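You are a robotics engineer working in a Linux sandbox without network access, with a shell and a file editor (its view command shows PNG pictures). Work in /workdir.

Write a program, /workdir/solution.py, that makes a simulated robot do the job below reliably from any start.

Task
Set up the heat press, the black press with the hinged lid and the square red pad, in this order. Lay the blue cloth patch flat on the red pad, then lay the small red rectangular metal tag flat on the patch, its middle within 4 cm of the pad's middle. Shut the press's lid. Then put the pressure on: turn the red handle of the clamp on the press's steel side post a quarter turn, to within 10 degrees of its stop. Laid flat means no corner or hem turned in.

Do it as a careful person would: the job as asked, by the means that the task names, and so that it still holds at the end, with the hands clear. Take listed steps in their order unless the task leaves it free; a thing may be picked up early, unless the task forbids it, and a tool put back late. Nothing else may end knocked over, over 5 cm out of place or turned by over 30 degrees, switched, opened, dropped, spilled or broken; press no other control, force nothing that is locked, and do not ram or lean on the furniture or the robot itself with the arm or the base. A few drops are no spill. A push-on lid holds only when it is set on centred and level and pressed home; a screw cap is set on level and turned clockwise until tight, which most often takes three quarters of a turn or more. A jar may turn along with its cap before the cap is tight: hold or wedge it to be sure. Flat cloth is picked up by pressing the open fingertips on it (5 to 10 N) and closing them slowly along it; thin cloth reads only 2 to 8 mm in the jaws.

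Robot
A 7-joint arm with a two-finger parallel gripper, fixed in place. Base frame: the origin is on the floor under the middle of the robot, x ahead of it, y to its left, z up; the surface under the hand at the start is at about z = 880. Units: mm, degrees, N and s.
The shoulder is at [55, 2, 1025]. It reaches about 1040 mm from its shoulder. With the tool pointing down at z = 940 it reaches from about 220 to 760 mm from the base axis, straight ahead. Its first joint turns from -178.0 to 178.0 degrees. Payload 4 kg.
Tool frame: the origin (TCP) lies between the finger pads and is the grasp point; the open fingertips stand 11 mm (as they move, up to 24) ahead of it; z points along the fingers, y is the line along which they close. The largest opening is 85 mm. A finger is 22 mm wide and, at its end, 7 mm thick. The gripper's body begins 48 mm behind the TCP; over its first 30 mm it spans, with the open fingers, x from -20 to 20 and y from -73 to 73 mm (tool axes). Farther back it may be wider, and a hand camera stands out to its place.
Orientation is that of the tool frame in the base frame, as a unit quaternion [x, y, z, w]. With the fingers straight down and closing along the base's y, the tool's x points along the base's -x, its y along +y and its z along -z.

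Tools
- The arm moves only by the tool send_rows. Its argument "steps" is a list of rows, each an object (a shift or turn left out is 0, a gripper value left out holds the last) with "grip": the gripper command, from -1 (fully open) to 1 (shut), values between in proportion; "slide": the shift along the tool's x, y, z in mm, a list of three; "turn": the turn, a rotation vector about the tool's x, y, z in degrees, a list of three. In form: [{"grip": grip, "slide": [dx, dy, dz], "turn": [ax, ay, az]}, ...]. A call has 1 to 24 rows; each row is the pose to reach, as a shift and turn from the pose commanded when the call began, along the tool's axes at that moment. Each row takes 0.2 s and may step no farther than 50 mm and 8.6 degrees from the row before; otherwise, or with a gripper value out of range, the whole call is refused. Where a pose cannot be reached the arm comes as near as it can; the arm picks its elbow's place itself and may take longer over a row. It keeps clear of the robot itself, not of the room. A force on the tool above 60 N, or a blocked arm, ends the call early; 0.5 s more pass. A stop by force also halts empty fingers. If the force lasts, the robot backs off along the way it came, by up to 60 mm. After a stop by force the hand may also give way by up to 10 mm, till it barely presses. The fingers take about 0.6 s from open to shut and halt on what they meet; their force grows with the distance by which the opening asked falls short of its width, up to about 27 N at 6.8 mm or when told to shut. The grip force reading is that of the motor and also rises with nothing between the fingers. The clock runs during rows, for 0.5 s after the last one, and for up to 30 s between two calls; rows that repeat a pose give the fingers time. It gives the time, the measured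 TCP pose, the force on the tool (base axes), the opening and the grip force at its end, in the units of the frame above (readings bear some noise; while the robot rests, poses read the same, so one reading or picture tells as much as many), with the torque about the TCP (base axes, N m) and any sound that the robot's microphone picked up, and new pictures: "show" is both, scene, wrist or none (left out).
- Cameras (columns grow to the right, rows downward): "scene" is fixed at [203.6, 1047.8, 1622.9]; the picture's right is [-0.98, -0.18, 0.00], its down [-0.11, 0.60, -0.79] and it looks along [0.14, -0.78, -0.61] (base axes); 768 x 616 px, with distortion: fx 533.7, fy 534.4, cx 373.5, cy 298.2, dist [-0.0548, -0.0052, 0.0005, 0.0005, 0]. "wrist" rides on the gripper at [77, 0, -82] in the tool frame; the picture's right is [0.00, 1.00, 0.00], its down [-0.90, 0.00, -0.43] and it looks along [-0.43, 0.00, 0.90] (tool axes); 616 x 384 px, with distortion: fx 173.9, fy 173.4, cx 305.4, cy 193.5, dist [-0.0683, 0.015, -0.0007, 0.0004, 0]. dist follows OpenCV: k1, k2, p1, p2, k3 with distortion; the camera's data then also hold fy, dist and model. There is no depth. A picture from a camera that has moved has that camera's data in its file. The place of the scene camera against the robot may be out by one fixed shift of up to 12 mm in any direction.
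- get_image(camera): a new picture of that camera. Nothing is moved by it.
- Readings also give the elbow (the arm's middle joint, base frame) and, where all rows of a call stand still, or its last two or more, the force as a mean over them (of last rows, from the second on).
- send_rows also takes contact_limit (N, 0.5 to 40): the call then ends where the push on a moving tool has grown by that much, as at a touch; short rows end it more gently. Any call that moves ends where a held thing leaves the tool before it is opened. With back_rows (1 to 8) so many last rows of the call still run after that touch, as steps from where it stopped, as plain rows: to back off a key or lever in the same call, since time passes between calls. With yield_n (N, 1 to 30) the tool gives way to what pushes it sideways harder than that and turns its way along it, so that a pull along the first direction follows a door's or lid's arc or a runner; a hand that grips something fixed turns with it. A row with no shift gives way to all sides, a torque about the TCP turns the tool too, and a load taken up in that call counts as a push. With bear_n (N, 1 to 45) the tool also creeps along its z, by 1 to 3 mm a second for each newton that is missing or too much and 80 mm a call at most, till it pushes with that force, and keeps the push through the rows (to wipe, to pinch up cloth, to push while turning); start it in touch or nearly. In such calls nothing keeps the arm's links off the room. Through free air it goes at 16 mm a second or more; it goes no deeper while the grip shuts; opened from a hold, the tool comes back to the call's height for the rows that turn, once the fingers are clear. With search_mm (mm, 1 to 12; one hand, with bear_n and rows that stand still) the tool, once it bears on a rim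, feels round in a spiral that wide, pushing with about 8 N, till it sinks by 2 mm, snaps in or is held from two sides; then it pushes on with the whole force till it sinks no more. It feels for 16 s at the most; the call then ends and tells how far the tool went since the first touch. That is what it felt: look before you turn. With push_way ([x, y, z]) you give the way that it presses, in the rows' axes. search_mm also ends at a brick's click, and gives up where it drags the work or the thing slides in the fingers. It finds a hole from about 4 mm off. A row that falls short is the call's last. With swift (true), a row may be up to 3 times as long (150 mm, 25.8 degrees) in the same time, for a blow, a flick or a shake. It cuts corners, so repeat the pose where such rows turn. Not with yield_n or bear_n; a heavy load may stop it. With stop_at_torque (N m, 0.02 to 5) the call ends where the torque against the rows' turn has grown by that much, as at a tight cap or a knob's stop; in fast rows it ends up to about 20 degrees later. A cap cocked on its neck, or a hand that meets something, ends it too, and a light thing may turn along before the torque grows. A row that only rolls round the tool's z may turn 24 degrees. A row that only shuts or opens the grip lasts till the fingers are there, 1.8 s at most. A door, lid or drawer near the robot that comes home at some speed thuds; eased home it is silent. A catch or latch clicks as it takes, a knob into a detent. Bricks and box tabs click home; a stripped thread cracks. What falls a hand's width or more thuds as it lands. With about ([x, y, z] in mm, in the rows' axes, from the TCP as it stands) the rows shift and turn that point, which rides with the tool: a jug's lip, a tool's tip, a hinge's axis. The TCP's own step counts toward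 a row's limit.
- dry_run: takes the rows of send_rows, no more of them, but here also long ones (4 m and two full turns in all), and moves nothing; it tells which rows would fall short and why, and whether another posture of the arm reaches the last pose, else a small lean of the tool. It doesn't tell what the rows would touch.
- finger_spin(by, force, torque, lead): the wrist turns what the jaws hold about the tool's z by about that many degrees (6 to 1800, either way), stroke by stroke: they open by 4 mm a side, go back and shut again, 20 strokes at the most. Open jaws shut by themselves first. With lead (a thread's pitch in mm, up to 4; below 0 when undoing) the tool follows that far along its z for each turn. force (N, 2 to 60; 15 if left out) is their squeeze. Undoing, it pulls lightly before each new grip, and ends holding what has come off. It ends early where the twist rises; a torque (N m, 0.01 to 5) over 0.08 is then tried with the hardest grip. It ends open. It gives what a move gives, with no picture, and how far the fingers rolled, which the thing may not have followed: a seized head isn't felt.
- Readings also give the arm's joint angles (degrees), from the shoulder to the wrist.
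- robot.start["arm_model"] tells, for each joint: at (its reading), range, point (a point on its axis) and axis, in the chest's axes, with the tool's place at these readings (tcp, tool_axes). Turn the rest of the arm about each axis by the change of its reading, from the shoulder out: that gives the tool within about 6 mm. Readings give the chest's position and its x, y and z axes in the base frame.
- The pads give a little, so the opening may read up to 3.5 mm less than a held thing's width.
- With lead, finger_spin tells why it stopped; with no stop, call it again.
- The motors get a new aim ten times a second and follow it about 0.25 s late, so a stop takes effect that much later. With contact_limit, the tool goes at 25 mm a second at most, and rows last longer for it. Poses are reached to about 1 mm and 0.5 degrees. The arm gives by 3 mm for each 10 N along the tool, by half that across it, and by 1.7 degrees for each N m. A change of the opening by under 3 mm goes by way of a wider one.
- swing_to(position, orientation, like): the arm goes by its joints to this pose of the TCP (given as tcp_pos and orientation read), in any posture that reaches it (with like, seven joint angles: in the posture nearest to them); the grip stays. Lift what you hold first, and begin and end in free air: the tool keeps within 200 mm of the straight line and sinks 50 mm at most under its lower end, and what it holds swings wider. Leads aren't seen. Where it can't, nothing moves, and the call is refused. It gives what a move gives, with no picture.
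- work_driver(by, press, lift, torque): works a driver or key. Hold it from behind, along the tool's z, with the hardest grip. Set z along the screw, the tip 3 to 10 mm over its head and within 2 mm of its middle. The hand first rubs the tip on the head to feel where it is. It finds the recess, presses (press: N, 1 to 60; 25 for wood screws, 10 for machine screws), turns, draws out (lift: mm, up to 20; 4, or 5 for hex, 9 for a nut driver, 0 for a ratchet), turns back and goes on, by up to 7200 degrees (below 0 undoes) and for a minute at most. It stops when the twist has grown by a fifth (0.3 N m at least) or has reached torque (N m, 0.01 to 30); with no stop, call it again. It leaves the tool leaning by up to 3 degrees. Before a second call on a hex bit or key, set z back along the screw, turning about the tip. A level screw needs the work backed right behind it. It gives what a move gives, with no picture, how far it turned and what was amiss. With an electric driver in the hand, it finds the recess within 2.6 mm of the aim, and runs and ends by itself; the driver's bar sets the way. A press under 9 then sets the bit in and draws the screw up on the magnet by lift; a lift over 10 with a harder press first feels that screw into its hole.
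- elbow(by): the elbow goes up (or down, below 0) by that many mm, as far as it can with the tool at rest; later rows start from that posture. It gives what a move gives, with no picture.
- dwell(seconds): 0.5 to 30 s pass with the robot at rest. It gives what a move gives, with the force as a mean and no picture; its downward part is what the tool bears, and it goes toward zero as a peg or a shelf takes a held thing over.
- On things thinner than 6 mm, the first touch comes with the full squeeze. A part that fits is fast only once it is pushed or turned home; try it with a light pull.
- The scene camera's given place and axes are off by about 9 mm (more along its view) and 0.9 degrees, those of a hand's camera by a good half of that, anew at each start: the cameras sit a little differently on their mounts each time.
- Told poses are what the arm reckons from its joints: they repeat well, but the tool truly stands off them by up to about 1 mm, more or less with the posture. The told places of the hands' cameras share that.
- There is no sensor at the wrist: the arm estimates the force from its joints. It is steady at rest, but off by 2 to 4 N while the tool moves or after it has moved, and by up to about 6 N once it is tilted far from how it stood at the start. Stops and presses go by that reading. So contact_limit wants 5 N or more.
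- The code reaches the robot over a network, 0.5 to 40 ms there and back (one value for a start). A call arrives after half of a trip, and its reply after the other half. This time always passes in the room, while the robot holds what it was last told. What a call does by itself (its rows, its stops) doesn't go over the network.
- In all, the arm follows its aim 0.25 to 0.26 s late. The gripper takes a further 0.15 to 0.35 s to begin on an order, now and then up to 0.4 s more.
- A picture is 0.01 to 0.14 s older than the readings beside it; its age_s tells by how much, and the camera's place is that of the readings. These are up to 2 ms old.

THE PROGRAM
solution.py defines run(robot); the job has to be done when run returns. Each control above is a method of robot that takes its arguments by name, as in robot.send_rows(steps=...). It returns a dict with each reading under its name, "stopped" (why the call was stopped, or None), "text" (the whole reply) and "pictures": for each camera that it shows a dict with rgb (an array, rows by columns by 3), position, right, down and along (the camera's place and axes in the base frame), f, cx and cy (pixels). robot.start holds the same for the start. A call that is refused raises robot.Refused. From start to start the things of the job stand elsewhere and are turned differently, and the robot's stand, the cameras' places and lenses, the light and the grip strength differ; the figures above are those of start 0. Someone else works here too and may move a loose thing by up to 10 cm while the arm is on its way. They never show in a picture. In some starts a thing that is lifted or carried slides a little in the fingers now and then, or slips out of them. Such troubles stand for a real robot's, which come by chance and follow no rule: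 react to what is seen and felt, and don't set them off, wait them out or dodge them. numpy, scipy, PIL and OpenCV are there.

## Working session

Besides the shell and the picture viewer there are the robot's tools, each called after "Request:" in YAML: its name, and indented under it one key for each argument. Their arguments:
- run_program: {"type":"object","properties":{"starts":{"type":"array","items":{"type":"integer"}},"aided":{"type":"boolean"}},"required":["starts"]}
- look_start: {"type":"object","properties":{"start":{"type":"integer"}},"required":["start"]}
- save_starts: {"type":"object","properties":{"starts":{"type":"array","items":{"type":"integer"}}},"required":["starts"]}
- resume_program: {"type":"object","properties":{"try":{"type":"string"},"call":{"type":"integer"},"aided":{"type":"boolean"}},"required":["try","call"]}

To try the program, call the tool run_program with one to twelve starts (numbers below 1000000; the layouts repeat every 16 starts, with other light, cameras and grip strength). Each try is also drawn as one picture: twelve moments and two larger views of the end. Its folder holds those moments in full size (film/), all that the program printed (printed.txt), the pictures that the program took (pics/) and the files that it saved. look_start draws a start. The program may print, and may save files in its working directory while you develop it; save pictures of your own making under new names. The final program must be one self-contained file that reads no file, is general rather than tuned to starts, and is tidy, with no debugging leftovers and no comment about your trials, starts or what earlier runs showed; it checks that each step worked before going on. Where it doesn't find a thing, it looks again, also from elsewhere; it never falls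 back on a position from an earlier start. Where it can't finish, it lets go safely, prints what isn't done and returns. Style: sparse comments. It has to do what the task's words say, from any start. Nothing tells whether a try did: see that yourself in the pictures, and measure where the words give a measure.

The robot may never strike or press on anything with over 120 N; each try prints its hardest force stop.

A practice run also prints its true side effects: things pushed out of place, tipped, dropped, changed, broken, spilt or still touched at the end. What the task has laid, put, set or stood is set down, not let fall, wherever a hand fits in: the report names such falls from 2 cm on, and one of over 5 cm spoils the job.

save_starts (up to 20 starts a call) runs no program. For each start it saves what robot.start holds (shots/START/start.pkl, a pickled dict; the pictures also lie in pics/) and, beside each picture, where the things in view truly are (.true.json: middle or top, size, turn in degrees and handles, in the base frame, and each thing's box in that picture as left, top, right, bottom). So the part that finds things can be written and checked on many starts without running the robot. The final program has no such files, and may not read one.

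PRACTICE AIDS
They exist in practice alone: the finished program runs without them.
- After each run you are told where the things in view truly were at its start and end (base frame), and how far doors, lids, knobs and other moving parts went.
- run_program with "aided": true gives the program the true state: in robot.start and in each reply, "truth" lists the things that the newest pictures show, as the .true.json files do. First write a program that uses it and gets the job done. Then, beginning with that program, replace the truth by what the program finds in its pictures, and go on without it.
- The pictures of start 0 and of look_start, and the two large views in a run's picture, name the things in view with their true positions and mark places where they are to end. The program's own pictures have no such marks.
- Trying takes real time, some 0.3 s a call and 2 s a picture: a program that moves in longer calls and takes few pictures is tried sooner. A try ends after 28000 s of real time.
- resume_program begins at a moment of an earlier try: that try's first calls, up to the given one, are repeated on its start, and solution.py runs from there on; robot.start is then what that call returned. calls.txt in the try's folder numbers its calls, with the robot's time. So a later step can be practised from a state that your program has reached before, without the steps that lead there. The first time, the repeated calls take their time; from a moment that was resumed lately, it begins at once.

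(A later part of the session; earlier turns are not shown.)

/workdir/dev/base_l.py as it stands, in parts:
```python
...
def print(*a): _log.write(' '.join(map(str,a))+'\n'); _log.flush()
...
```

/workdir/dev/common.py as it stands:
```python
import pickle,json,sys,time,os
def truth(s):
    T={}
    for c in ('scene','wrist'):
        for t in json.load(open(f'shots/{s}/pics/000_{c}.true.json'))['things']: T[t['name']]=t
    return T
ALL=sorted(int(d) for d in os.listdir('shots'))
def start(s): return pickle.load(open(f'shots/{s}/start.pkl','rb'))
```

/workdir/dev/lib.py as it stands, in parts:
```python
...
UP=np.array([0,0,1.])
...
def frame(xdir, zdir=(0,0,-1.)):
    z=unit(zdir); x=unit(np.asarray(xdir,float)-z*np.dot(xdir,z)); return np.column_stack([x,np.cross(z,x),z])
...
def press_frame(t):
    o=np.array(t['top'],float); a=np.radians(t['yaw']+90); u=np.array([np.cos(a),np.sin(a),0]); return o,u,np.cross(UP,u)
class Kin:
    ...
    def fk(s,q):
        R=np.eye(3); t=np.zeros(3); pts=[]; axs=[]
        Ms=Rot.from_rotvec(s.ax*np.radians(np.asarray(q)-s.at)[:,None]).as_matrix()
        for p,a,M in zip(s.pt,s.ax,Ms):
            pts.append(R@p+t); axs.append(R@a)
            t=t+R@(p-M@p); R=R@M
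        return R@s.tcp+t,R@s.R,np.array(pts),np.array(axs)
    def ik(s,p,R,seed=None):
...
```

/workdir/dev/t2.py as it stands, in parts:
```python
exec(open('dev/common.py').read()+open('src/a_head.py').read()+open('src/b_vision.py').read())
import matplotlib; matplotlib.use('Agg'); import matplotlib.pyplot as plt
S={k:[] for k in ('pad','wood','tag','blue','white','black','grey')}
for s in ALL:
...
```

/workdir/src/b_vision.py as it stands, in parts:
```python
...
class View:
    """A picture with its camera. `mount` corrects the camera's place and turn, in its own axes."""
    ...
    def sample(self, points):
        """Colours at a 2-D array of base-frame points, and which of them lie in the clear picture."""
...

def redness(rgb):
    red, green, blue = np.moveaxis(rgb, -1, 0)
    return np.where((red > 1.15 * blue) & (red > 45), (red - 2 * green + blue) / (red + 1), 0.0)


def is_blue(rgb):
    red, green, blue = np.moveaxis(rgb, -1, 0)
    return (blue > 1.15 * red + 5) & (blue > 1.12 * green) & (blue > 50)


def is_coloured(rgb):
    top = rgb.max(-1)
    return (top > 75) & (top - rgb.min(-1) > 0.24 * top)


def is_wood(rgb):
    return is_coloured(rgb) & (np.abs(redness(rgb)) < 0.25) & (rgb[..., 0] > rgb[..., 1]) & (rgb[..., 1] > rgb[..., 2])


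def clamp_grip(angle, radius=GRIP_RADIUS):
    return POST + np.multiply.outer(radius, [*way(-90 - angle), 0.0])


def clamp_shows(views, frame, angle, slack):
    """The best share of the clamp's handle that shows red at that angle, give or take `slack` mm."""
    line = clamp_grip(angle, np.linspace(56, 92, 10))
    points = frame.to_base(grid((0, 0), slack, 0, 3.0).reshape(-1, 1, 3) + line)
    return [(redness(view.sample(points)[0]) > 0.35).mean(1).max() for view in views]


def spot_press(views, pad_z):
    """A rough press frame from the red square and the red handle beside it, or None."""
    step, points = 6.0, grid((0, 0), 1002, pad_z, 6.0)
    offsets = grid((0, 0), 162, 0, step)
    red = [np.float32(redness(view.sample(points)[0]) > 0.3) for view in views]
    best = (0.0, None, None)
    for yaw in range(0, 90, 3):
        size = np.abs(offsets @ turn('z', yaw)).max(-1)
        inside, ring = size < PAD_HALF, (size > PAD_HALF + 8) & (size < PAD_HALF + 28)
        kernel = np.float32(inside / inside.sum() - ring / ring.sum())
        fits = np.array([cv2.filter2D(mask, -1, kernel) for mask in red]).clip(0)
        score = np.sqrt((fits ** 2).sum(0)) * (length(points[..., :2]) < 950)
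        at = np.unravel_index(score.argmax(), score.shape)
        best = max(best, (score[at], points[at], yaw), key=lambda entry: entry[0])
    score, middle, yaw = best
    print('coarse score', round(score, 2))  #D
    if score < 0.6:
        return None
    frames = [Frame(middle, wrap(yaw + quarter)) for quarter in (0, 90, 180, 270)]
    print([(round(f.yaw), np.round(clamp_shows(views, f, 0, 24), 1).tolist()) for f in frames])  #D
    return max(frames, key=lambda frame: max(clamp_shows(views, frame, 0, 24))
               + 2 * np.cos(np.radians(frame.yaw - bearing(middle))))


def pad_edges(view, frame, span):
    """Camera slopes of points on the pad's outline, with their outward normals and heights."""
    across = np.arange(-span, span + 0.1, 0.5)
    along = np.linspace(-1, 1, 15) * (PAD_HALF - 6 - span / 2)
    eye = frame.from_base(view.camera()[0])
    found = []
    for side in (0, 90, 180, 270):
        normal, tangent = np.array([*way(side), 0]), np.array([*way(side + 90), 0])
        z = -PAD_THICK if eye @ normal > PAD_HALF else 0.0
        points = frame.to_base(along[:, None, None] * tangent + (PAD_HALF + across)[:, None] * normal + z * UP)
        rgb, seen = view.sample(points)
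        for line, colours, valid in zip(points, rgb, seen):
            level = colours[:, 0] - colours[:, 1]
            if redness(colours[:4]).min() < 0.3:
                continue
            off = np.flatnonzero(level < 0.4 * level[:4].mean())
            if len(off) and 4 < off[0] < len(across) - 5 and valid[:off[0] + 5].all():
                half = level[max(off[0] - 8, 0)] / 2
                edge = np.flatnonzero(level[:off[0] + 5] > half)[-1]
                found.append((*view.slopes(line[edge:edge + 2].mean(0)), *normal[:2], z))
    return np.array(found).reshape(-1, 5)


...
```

View /workdir/pics/a.png

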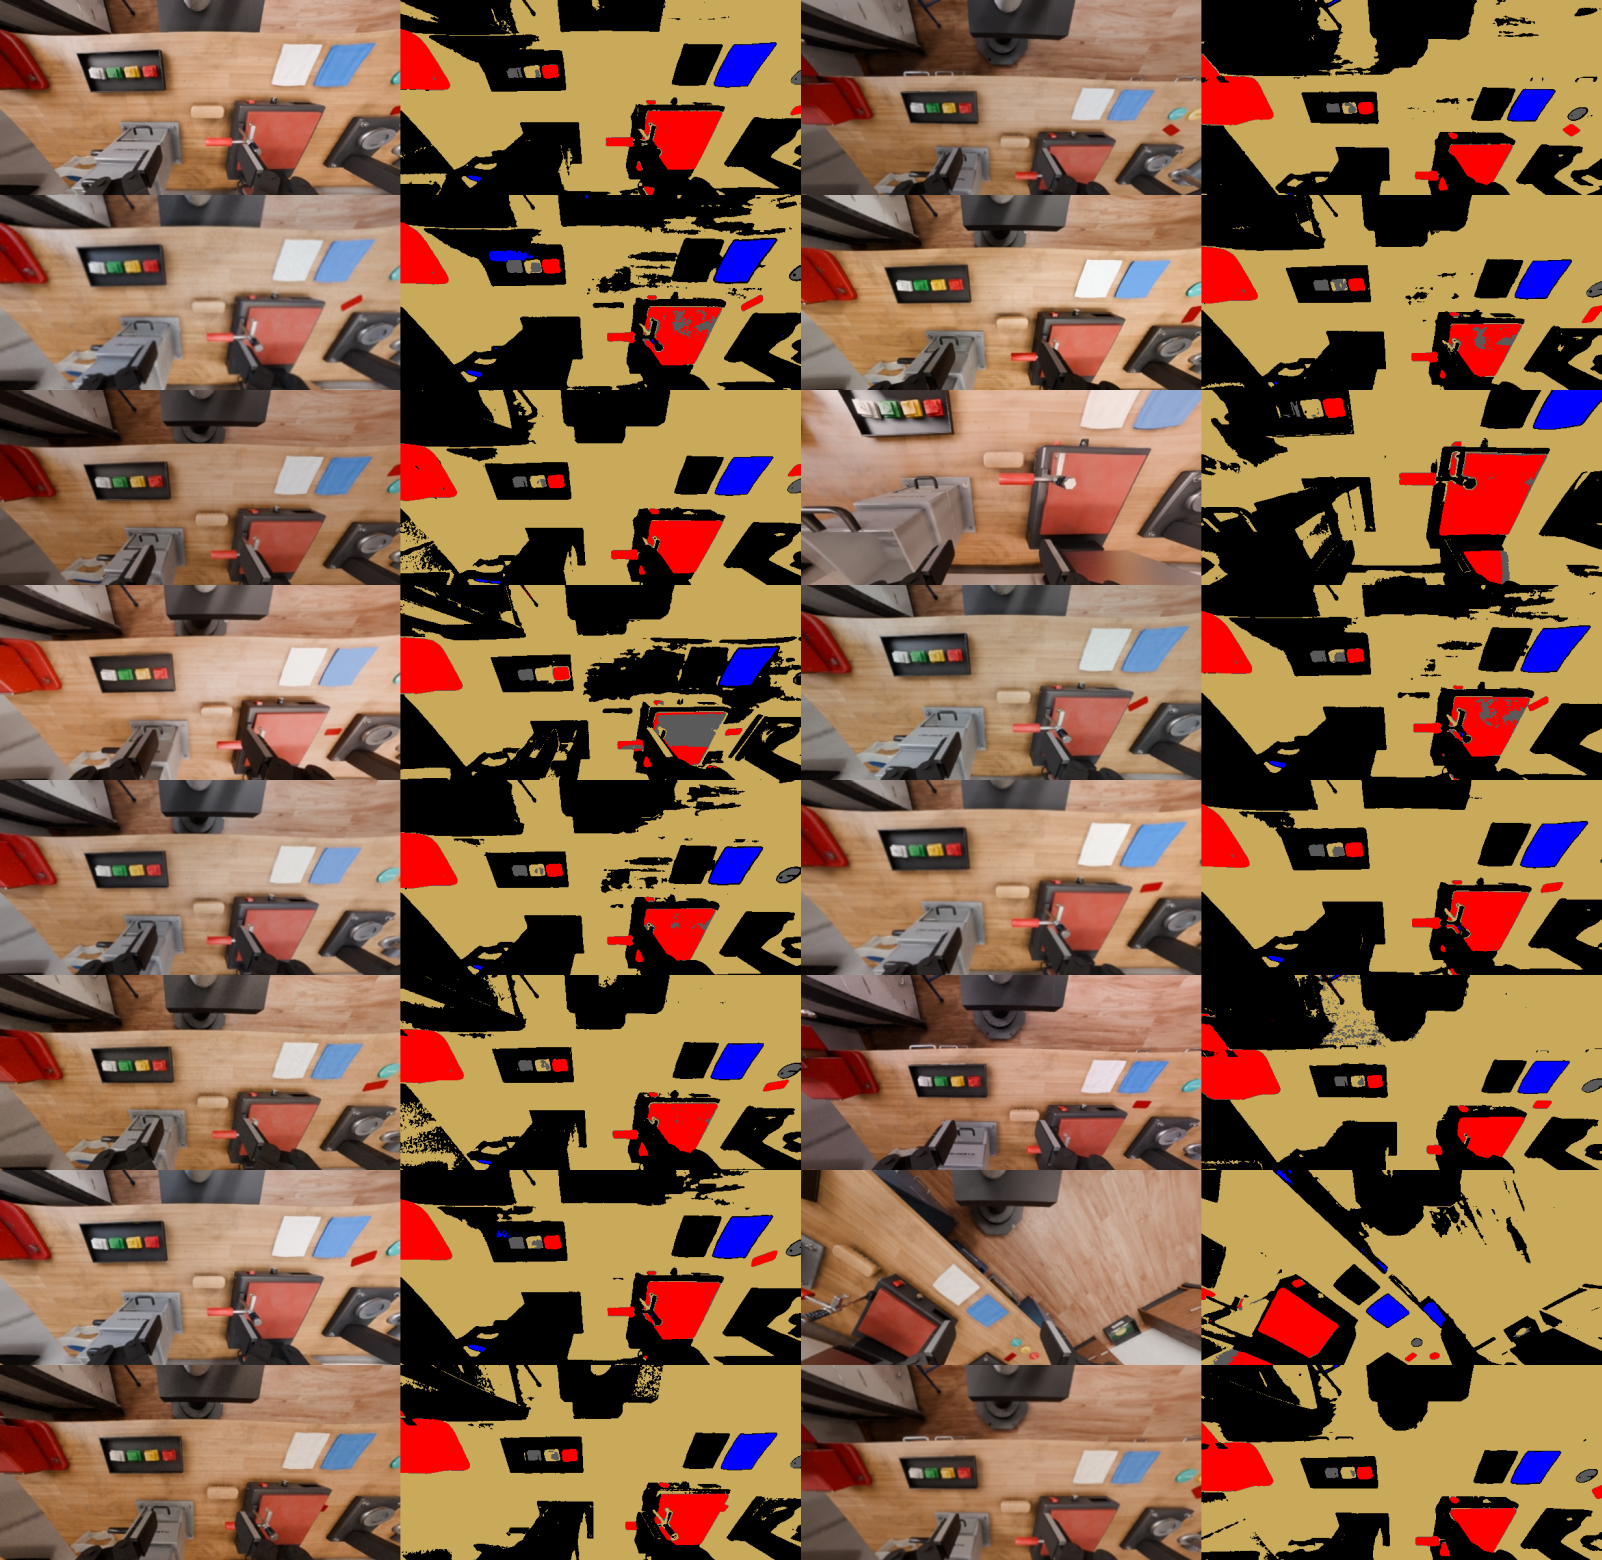

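```bash
cd /workdir; python3 - <<'E'
s=open('dev/t2.py').read()
s=s.replace("import matplotlib; matplotlib.use('Agg'); import matplotlib.pyplot as plt\n","")
s=s[:s.index('fig,ax')]+'''
ims=[]
for fx,fy,xr,yr in ((lambda R,G,B:(R-B)/np.maximum(R,B),lambda R,G,B:(R-2*G+B)/np.maximum(R,B),(-1,1),(-.5,1.1)),(lambda R,G,B:R-B,lambda R,G,B:R-2*G+B,(-200,200),(-80,200)),(lambda R,G,B:np.maximum(R,B),lambda R,G,B:(R-B)/np.maximum(R,B),(0,260),(-1,1))):
    im=np.full((500,500,3),255,np.uint8)
    X=lambda x:int((x-xr[0])/(xr[1]-xr[0])*499); Y=lambda y:int(499-(y-yr[0])/(yr[1]-yr[0])*499)
    for r,F,o in ((xr,X,0),(yr,Y,1)):
        st=0.2 if r[1]<2 else 40
        for t in np.arange(np.ceil(r[0]/st)*st,r[1],st):
            a,b=((F(t),0),(F(t),499)) if o==0 else ((0,F(t)),(499,F(t))); cv2.line(im,a,b,(220,220,220),1); cv2.putText(im,f'{t:.1f}' if st<1 else f'{t:.0f}',(a[0]+1,a[1]+10),0,.35,(0,0,0))
    for k,c in zip(S,((0,0,255),(0,180,220),(255,0,255),(255,0,0),(200,200,0),(0,0,0),(0,150,0))):
        for R,G,B in S[k]: cv2.circle(im,(X(fx(R,G,B)),Y(fy(R,G,B))),2,c,-1)
    ims.append(im)
cv2.imwrite('pics/a.png',np.hstack(ims))
'''
open('dev/t2.py','w').write(s)
E
python3 dev/t2.py | head -c 1200
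```

```text
4 [307.0, 558.0, 881.0] 96.0 [535.0, 230.0, 952.0] | 5 [257.0, 341.0, 881.0] 91.0 [485.0, 80.0, 952.0] | 6 [551.0, 490.0, 881.0] -87.0 [535.0, 230.0, 952.0] | 7 [428.0, 456.0, 881.0] -53.0 [485.0, 230.0, 952.0] | 8 [275.0, 671.0, 881.0] -123.0 [535.0, 230.0, 952.0] | 9 [387.0, 482.0, 881.0] -81.0 [485.0, 230.0, 952.0] | 10 [398.0, 579.0, 881.0] 103.0 [535.0, 230.0, 952.0] | 11 [471.0, 513.0, 881.0] -92.0 [585.0, 280.0, 952.0] | 12 [329.0, 511.0, 881.0] -67.0 [485.0, 230.0, 952.0] | 13 [751.0, 72.0, 881.0] -37.0 [541.0, -286.0, 952.0] | 14 [522.0, 470.0, 881.0] -106.0 [535.0, 280.0, 952.0] | 15 [458.0, 669.0, 881.0] -129.0 [585.0, 230.0, 952.0] | 0 [396.0, 667.0, 881.0] 105.0 [485.0, 230.0, 952.0] | 1 [463.0, 610.0, 881.0] -118.0 [585.0, 230.0, 952.0] | 2 [391.0, 508.0, 881.0] 129.0 [485.0, 230.0, 952.0] | 3 [432.0, 632.0, 881.0] 12.0 [535.0, 230.0, 952.0] | 4 [307.0, 558.0, 881.0] 96.0 [535.0, 230.0, 952.0] | 5 [257.0, 341.0, 881.0] 91.0 [485.0, 80.0, 952.0] | 6 [551.0, 490.0, 881.0] -87.0 [535.0, 230.0, 952.0] | 7 [428.0, 456.0, 881.0] -53.0 [485.0, 230.0, 952.0] | 8 [275.0, 671.0, 881.0] -123.0 [535.0, 230.0, 952.0] | 9 [387.0, 482.0, 881.0] -81.0 [485.0, 230.0, 952.0] | 10 [398.
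```

View /workdir/pics/a.png

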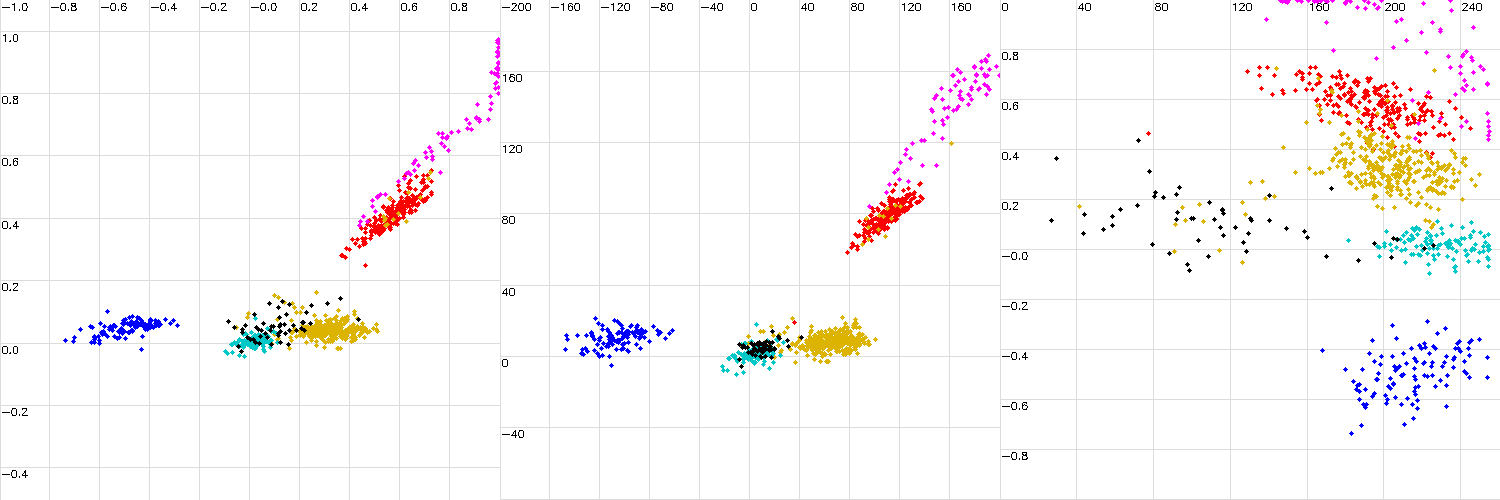

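```bash
cd /workdir; python3 - <<'E'
s=open('src/b_vision.py').read()
a=s.index('def redness'); b=s.index('def clamp_grip')
s=s[:a]+'''def redness(rgb):
    return rgb[..., 0] - 2 * rgb[..., 1] + rgb[..., 2]


def warmth(rgb):
    return rgb[..., 0] - rgb[..., 2]


def is_red(rgb):
    return redness(rgb) > 44


def is_blue(rgb):
    return (warmth(rgb) < -35) & (redness(rgb) > -25) & (rgb[..., 2] > 85)


def is_wood(rgb):
    return (warmth(rgb) > 27) & (rgb[..., 0] > 100) & (np.abs(redness(rgb) - 10) < 30)


def is_coloured(rgb):
    return is_red(rgb) | is_blue(rgb) | is_wood(rgb)


'''+s[b:]
s=s.replace("(redness(view.sample(points)[0]) > 0.35).mean(1)","is_red(view.sample(points)[0]).mean(1)")
s=s.replace("np.float32(redness(view.sample(points)[0]) > 0.3)","np.float32(is_red(view.sample(points)[0]))")
s=s.replace("""            level = colours[:, 0] - colours[:, 1]
            if redness(colours[:4]).min() < 0.3:""","""            level = redness(colours)
            if not is_red(colours[:4]).all():""")
open('src/b_vision.py','w').write(s)
E
cat > dev/t1.py <<'E'
exec(open('dev/common.py').read()+open('src/a_head.py').read()+''.join(l for l in open('src/b_vision.py') if '#D' not in l))
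ims=[];out=[]
for s in ALL:
    st=start(s); p=truth(s)['heat press pad']
    views=[View(st['pictures']['scene'],False),View(st['pictures']['wrist'],True)]
    f=spot_press(views,st['tcp_pos'][2]-249+72)
    out.append((s,f and (*(f.origin-p['top'])[:2].round().astype(int).tolist(),round(f.yaw-p['yaw']-90))))
    if s in (2,3,6,7,13,110,120,130):
        rgb=views[1].rgb; m=np.zeros_like(rgb); m[is_wood(rgb)]=(200,170,90); m[is_blue(rgb)]=(0,0,255); m[is_red(rgb)]=(255,0,0)
        ims.append(cv2.resize(np.hstack([rgb,m])[:330],None,fx=.6,fy=.6,interpolation=cv2.INTER_AREA))
print(out)
cv2.imwrite('pics/a.png',np.vstack([np.hstack(ims[i:i+2]) for i in range(0,8,2)])[:,:,::-1].astype(np.uint8))
E
python3 dev/t1.py
```

```text
[(0, (-11, -8, 0)), (1, (-15, -26, 0)), (2, (-11, -8, 0)), (3, (-7, -2, 0)), (4, (-1, 4, 0)), (5, (1, 10, 0)), (6, (17, -2, 0)), (7, (7, -2, 0)), (8, (-1, -8, 0)), (9, (-5, -2, 0)), (10, (-7, -8, 0)), (11, (-15, 14, 0)), (12, (-5, 4, 0)), (13, (-7, -20, 0)), (14, (-7, -10, 0)), (15, (-21, 4, 0)), (100, (-7, -2, 0)), (101, (1, 10, 0)), (102, (-19, -8, 0)), (103, (-11, 4, 0)), (104, (-13, -2, 0)), (105, (-23, 10, 0)), (106, (-19, -8, 0)), (107, (-3, 2, 0)), (108, (-11, 16, 0)), (109, (-19, -2, 6)), (110, (-13, -4, 0)), (111, (3, 28, 0)), (112, (1, -8, 0)), (113, (15, 16, 0)), (114, (-17, -2, 0)), (115, (-7, 10, 0)), (116, (-31, 16, 0)), (117, (1, 4, 0)), (118, (-7, -2, 0)), (119, (-5, -8, 0)), (120, (-1, -2, 0)), (121, (-11, 10, 0)), (122, (-7, -8, 0)), (123, (-9, -22, 0)), (124, (-5, 4, 0)), (125, (5, -8, 0)), (126, (-13, 2, 0)), (127, (-3, -20, 0)), (128, (-17, 4, 0)), (129, (-9, 34, 0)), (130, (-5, -8, 0)), (131, (-1, 16, 0)), (132, (11, -2, 0)), (133, (-5, 28, 0)), (134, (-31, 22, 0)), (135, (-5, -2, 0)), (136, (-13, 10, 0)), (137, (7, -14, 0)),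 (138, (-13, 10, 0)), (139, (3, 26, 0))]
```

View /workdir/pics/a.png

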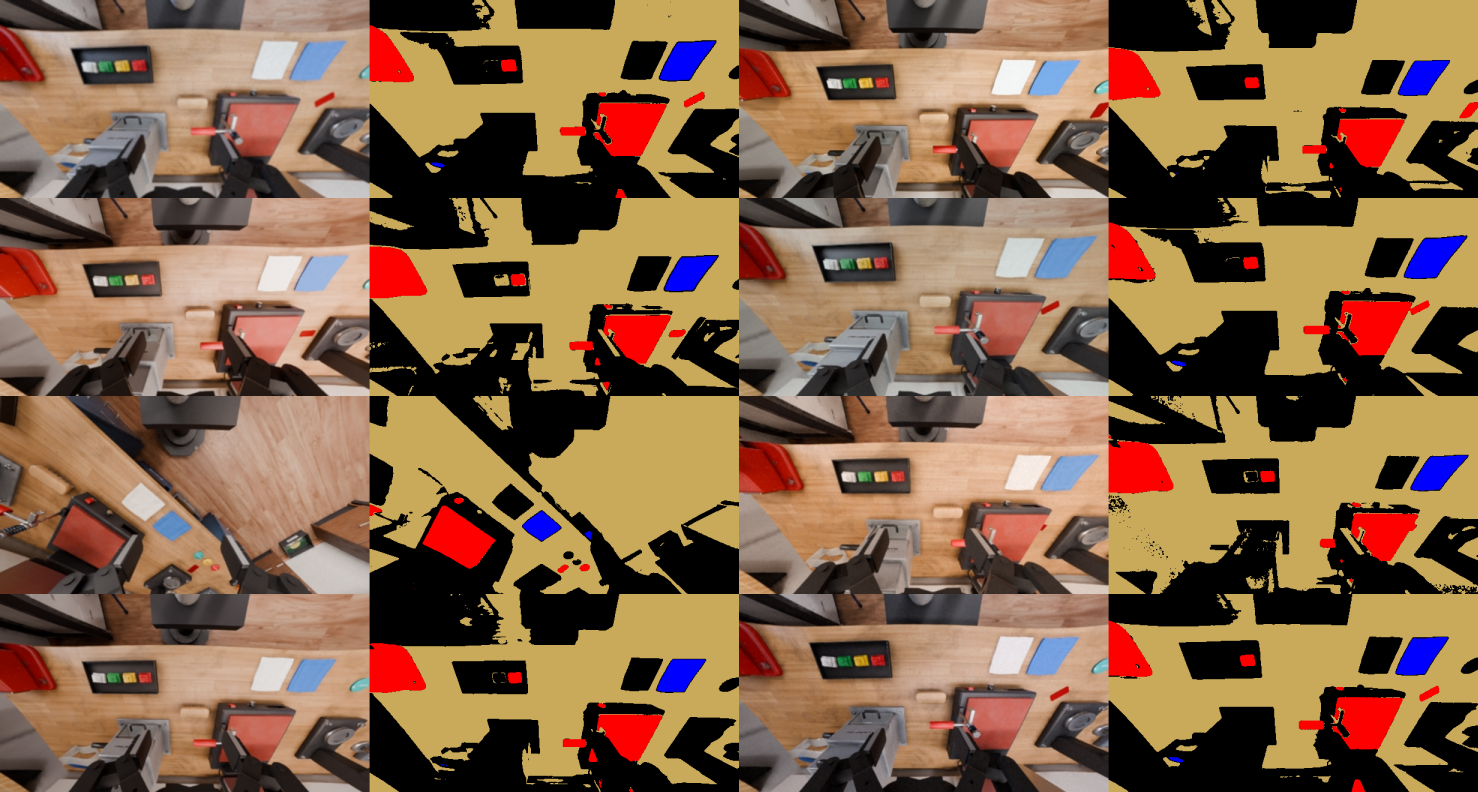

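```bash
cd /workdir; cat dev/e2.py; echo ------; cat dev/e1.py | tail -45
```

```text
def run(robot):
    a=Arm(robot); k=Kin(robot.start)
    o,u,v=press_frame(a.truth['heat press pad'])
    def tg():
        t=a.truth['red aluminium tag']; print('   TAG',t['centre'],t['yaw'],t['tilt'],t['foot_top_z'])
    def ld(): print('   LID',a.truth['heat press lid']['now'],'CLAMP',a.truth['heat press clamp lever']['now'],a.truth.get('heat press clamp sleeve',{}).get('now'))
    t=a.truth['red aluminium tag']; c=np.array(t['centre'],float); c[2]=880
    lean={-20.4:22,6.1:14,-0.3:0}[robot.start['tcp_pos'][1]]
    x=np.array([np.cos(np.radians(t['yaw'])),np.sin(np.radians(t['yaw'])),0])
    if x@c<0: x=-x
    R0=frame(x); R=R0@rot([0,1,0],lean)
    low=np.array([-11*(lean>0)*0.7,0,23.])
    g=c-R@low+UP*(1 if lean else 0)
    swing(a,k,o-u*220+v*150+UP*200,frame(v))
    a.move(g-R[:,2]*60-unit([c[0],c[1],0])*60+UP*30,R,grip=cmd(46),tag='over',show='wrist')
    a.move(g+UP*12,R,tag='near')
    a.move(g-UP*8,R,step=2,contact_limit=5,tag='touch',show='wrist')
    a.still([cmd(46),cmd(38),cmd(32),cmd(26),cmd(20),cmd(20)],bear_n=4,tag='close',show='wrist'); tg()
    a.move(a.p+UP*15,R,step=8,tag='lift'); tg()
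    a.move(g-R[:,2]*60-unit([c[0],c[1],0])*60+UP*30,R,tag='lift',show='both'); tg()
    R2=rot(v,-3)@frame(v)@rot([0,1,0],lean)
    a.move(o-u*160+v*120+UP*110,R2,step=30,tag='carry'); tg()
    g=o-u*12-R2@low
    a.move(g+UP*60,R2,step=30,tag='carry'); tg()
    a.move(g+UP*12,R2,step=20,tag='carry',show='wrist'); tg()
    a.move(g-UP*8,R2,step=2,contact_limit=5,tag='touch'); tg()
    a.still([cmd(42)]*2,tag='open'); tg()
    a.move(a.p+UP*40-u*10,step=20,tag='off'); tg()
    a.move(o-u*120+UP*200,frame(v,rot(v,-20)@-UP),tag='off',show='wrist'); tg()
    H=o+u*143+UP*23
    def lid(ph,l,back=3):
        p=H+287.8*(-u*np.cos(np.radians(ph+.9))+UP*np.sin(np.radians(ph+.9))); R=frame(v,rot(v,-l)@-UP)
        return p-R[:,2]*back,R
    a.move(*lid(70,45,80),tag='pre',show='both')
    a.move(*lid(70,45),step=15,tag='at',show='both')
    a.still([1,1],tag='grip'); ld()
    for p0 in range(70,0,-10):
        a.path([lid(ph,20+25*ph/70) for ph in np.linspace(p0,p0-10,6)[1:]],tag=f'lid{p0-10}'); ld()
    a.path([lid(-1,20)],tag='lid-1',show='both'); ld()
    a.still([cmd(36)]*2,tag='open'); ld()
    a.move(a.p-a.R[:,2]*60+UP*40,step=25,tag='off'); ld()
    P=o-u*55-v*116+UP*63
    def cl_(an,h=0): return P+rot(UP,-an)@(-v*75)+UP*(h+6),rot(UP,-an)@frame(v)
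    a.move(*cl_(0,90),grip=cmd(45),tag='over',show='both')
    a.move(*cl_(0),step=20,tag='at',show='wrist')
    a.still([1,1],tag='grip'); ld()
    for p0 in range(0,90,15):
        a.path([cl_(an) for an in np.linspace(p0,p0+15,4)[1:]],tag=f'cl{p0+15}'); ld()
    a.path([cl_(93)],tag='cl93',show='both'); ld()
    a.still([cmd(45)]*2,tag='open'); ld()
    a.move(a.p+UP*100,tag='off',show='both'); ld()
------
def run(robot):
    a=Arm(robot); k=Kin(robot.start)
    o,u,v=press_frame(a.truth['heat press pad'])
    c=np.array(a.truth['blue cloth patch']['centre'])
    var={-11.0:'A',-3.6:'B',-9.6:'C',-21.0:'D'}[robot.start['tcp_pos'][1]]
    W,m={'A':(34,6),'B':(34,15),'C':(24,5),'D':(70,14)}[var]
    print('VAR',var)
    R=frame(v)
    g=c-u*(49-W/2-m)
    swing(a,k,g+UP*200,R)
    a.move(g+UP*32,R,grip=cmd(W),tag='near')
    a.move(g+UP*10,R,step=3,contact_limit=6,tag='touch')
    a.still([cmd(W)]*2+list(np.linspace(cmd(W),1,W//3))+[1,1],bear_n=7,tag='pinch'); cl(a)
    a.move(a.p+UP*170,R,step=25,tag='lift',show='wrist'); cl(a)
    L=lambda l: frame(v,rot(v,-l)@-UP)
    def at(du,h,l): return o+u*du+UP*h-L(l)[:,2]*24,L(l)
    if var=='D':
        a.move(*at(-10,80,6),step=30,tag='carry'); cl(a)
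        a.move(*at(-10,25,6),step=15,tag='carry'); cl(a)
        a.move(*at(-10,-5,2),step=3,contact_limit=5,tag='touch',show='wrist'); cl(a)
        a.still([1,1]+list(np.linspace(1,cmd(W+5),20)),bear_n=6,tag='open'); cl(a)
    else:
        a.move(*at(-30,100,25),step=30,tag='carry'); cl(a)
        a.move(*at(10,65,30),step=25,tag='carry'); cl(a)
        a.move(*at(-10,40,20),step=5,tag='lay'); cl(a)
        if var=='B':
            a.move(*at(-35,22,3),step=5,tag='lay'); cl(a)
            a.move(*at(-22,-5,0),step=3,contact_limit=5,tag='touch',show='wrist'); cl(a)
            a.still([1,1]+list(np.linspace(1,cmd(W+16),14)),bear_n=6,tag='open'); cl(a)
        else:
            a.move(*at(-35,20,0),step=5,tag='lay',show='wrist'); cl(a)
            a.still([cmd(70)]*3,tag='open'); cl(a)
    a.move(a.p+UP*70-u*15,step=20,tag='off',show='wrist'); cl(a)
```

```bash
cd /workdir; cat > dev/t3.py <<'E'
exec(open('dev/common.py').read()+open('dev/lib.py').read())
for s in (0,1,5,11,13,14):
    st=start(s); k=Kin(st); o,u,v=press_frame(truth(s)['heat press pad']); A=np.array([u,v,UP])
    p0=np.array(st['tcp_pos']); R0=Rot.from_quat(st['orientation']).as_matrix()
    for retract in (0,1):
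        l=A@(p0-o)
        if retract: l[0]=min(l[0],-200); l[2]+=30
        q0=np.array(st['joint angles'],float); p=o+l@A
        for _ in range(40):
            pp,RR,pts,axs=k.fk(q0); e=np.r_[(p-pp)/300,Rot.from_matrix(R0@RR.T).as_rotvec()]; J=np.vstack([np.cross(axs,pp-pts).T/300,axs.T]); q0+=.5*np.degrees(np.linalg.pinv(J)@e)
        q1=k.ik(o-u*200-v*55+UP*200,frame(v))[0]
        P=np.array([[A@(x-o) for x in (f[0],f[2][5],f[2][3])] for f in (k.fk(q0+(q1-q0)*t) for t in np.linspace(0,1,21))])
        print(s,retract,q1.round(),'tcp',P[:,0].min(0).round(),P[:,0].max(0).round(),'wrist max u',P[:,1,0].max().round())
E
python3 dev/t3.py
```

```text
0 0 [38. -4.  0. 91. -0. 93. 52.] tcp [-200. -224.  177.] [-111.  -55.  239.] wrist max u -112.0
0 1 [38. -4.  0. 91. -0. 93. 52.] tcp [-215. -224.  200.] [-197.  -55.  234.] wrist max u -197.0
1 0 [28.  8.  0. 79. -0. 94. 62.] tcp [-241. -253.  178.] [-200.  -55.  258.] wrist max u -200.0
1 1 [28.  8.  0. 79. -0. 94. 62.] tcp [-242. -253.  200.] [-200.  -55.  271.] wrist max u -200.0
5 0 [  6. -12.   0.  97.  -0.  95.  84.] tcp [-200. -213.  178.] [ -5. -55. 204.] wrist max u -6.0
5 1 [  6. -12.   0.  97.  -0.  95.  84.] tcp [-200. -213.  200.] [-187.  -55.  208.] wrist max u -189.0
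11 0 [34. 11.  0. 74.  0. 94. 56.] tcp [-240. -287.  177.] [-197.  -55.  268.] wrist max u -197.0
11 1 [34. 11.  0. 74.  0. 94. 56.] tcp [-242. -287.  200.] [-196.  -55.  281.] wrist max u -196.0
13 0 [-32.   5.   0.  82.   0.  93.  77.] tcp [-339.  -55.  177.] [-200.   97.  283.] wrist max u -200.0
13 1 [-32.   5.   0.  82.   0.  93.  77.] tcp [-343.  -55.  200.] [-200.   97.  295.] wrist max u -200.0
14 0 [39.  6.  0. 81. -0. 93. 51.] tcp [-203. -279.  177.] [-161.  -55.  254.] wrist max u -161.0
14 1 [39.  6.  0. 81. -0. 93. 51.] tcp [-218. -279.  200.] [-192.  -55.  255.] wrist max u -192.0
```

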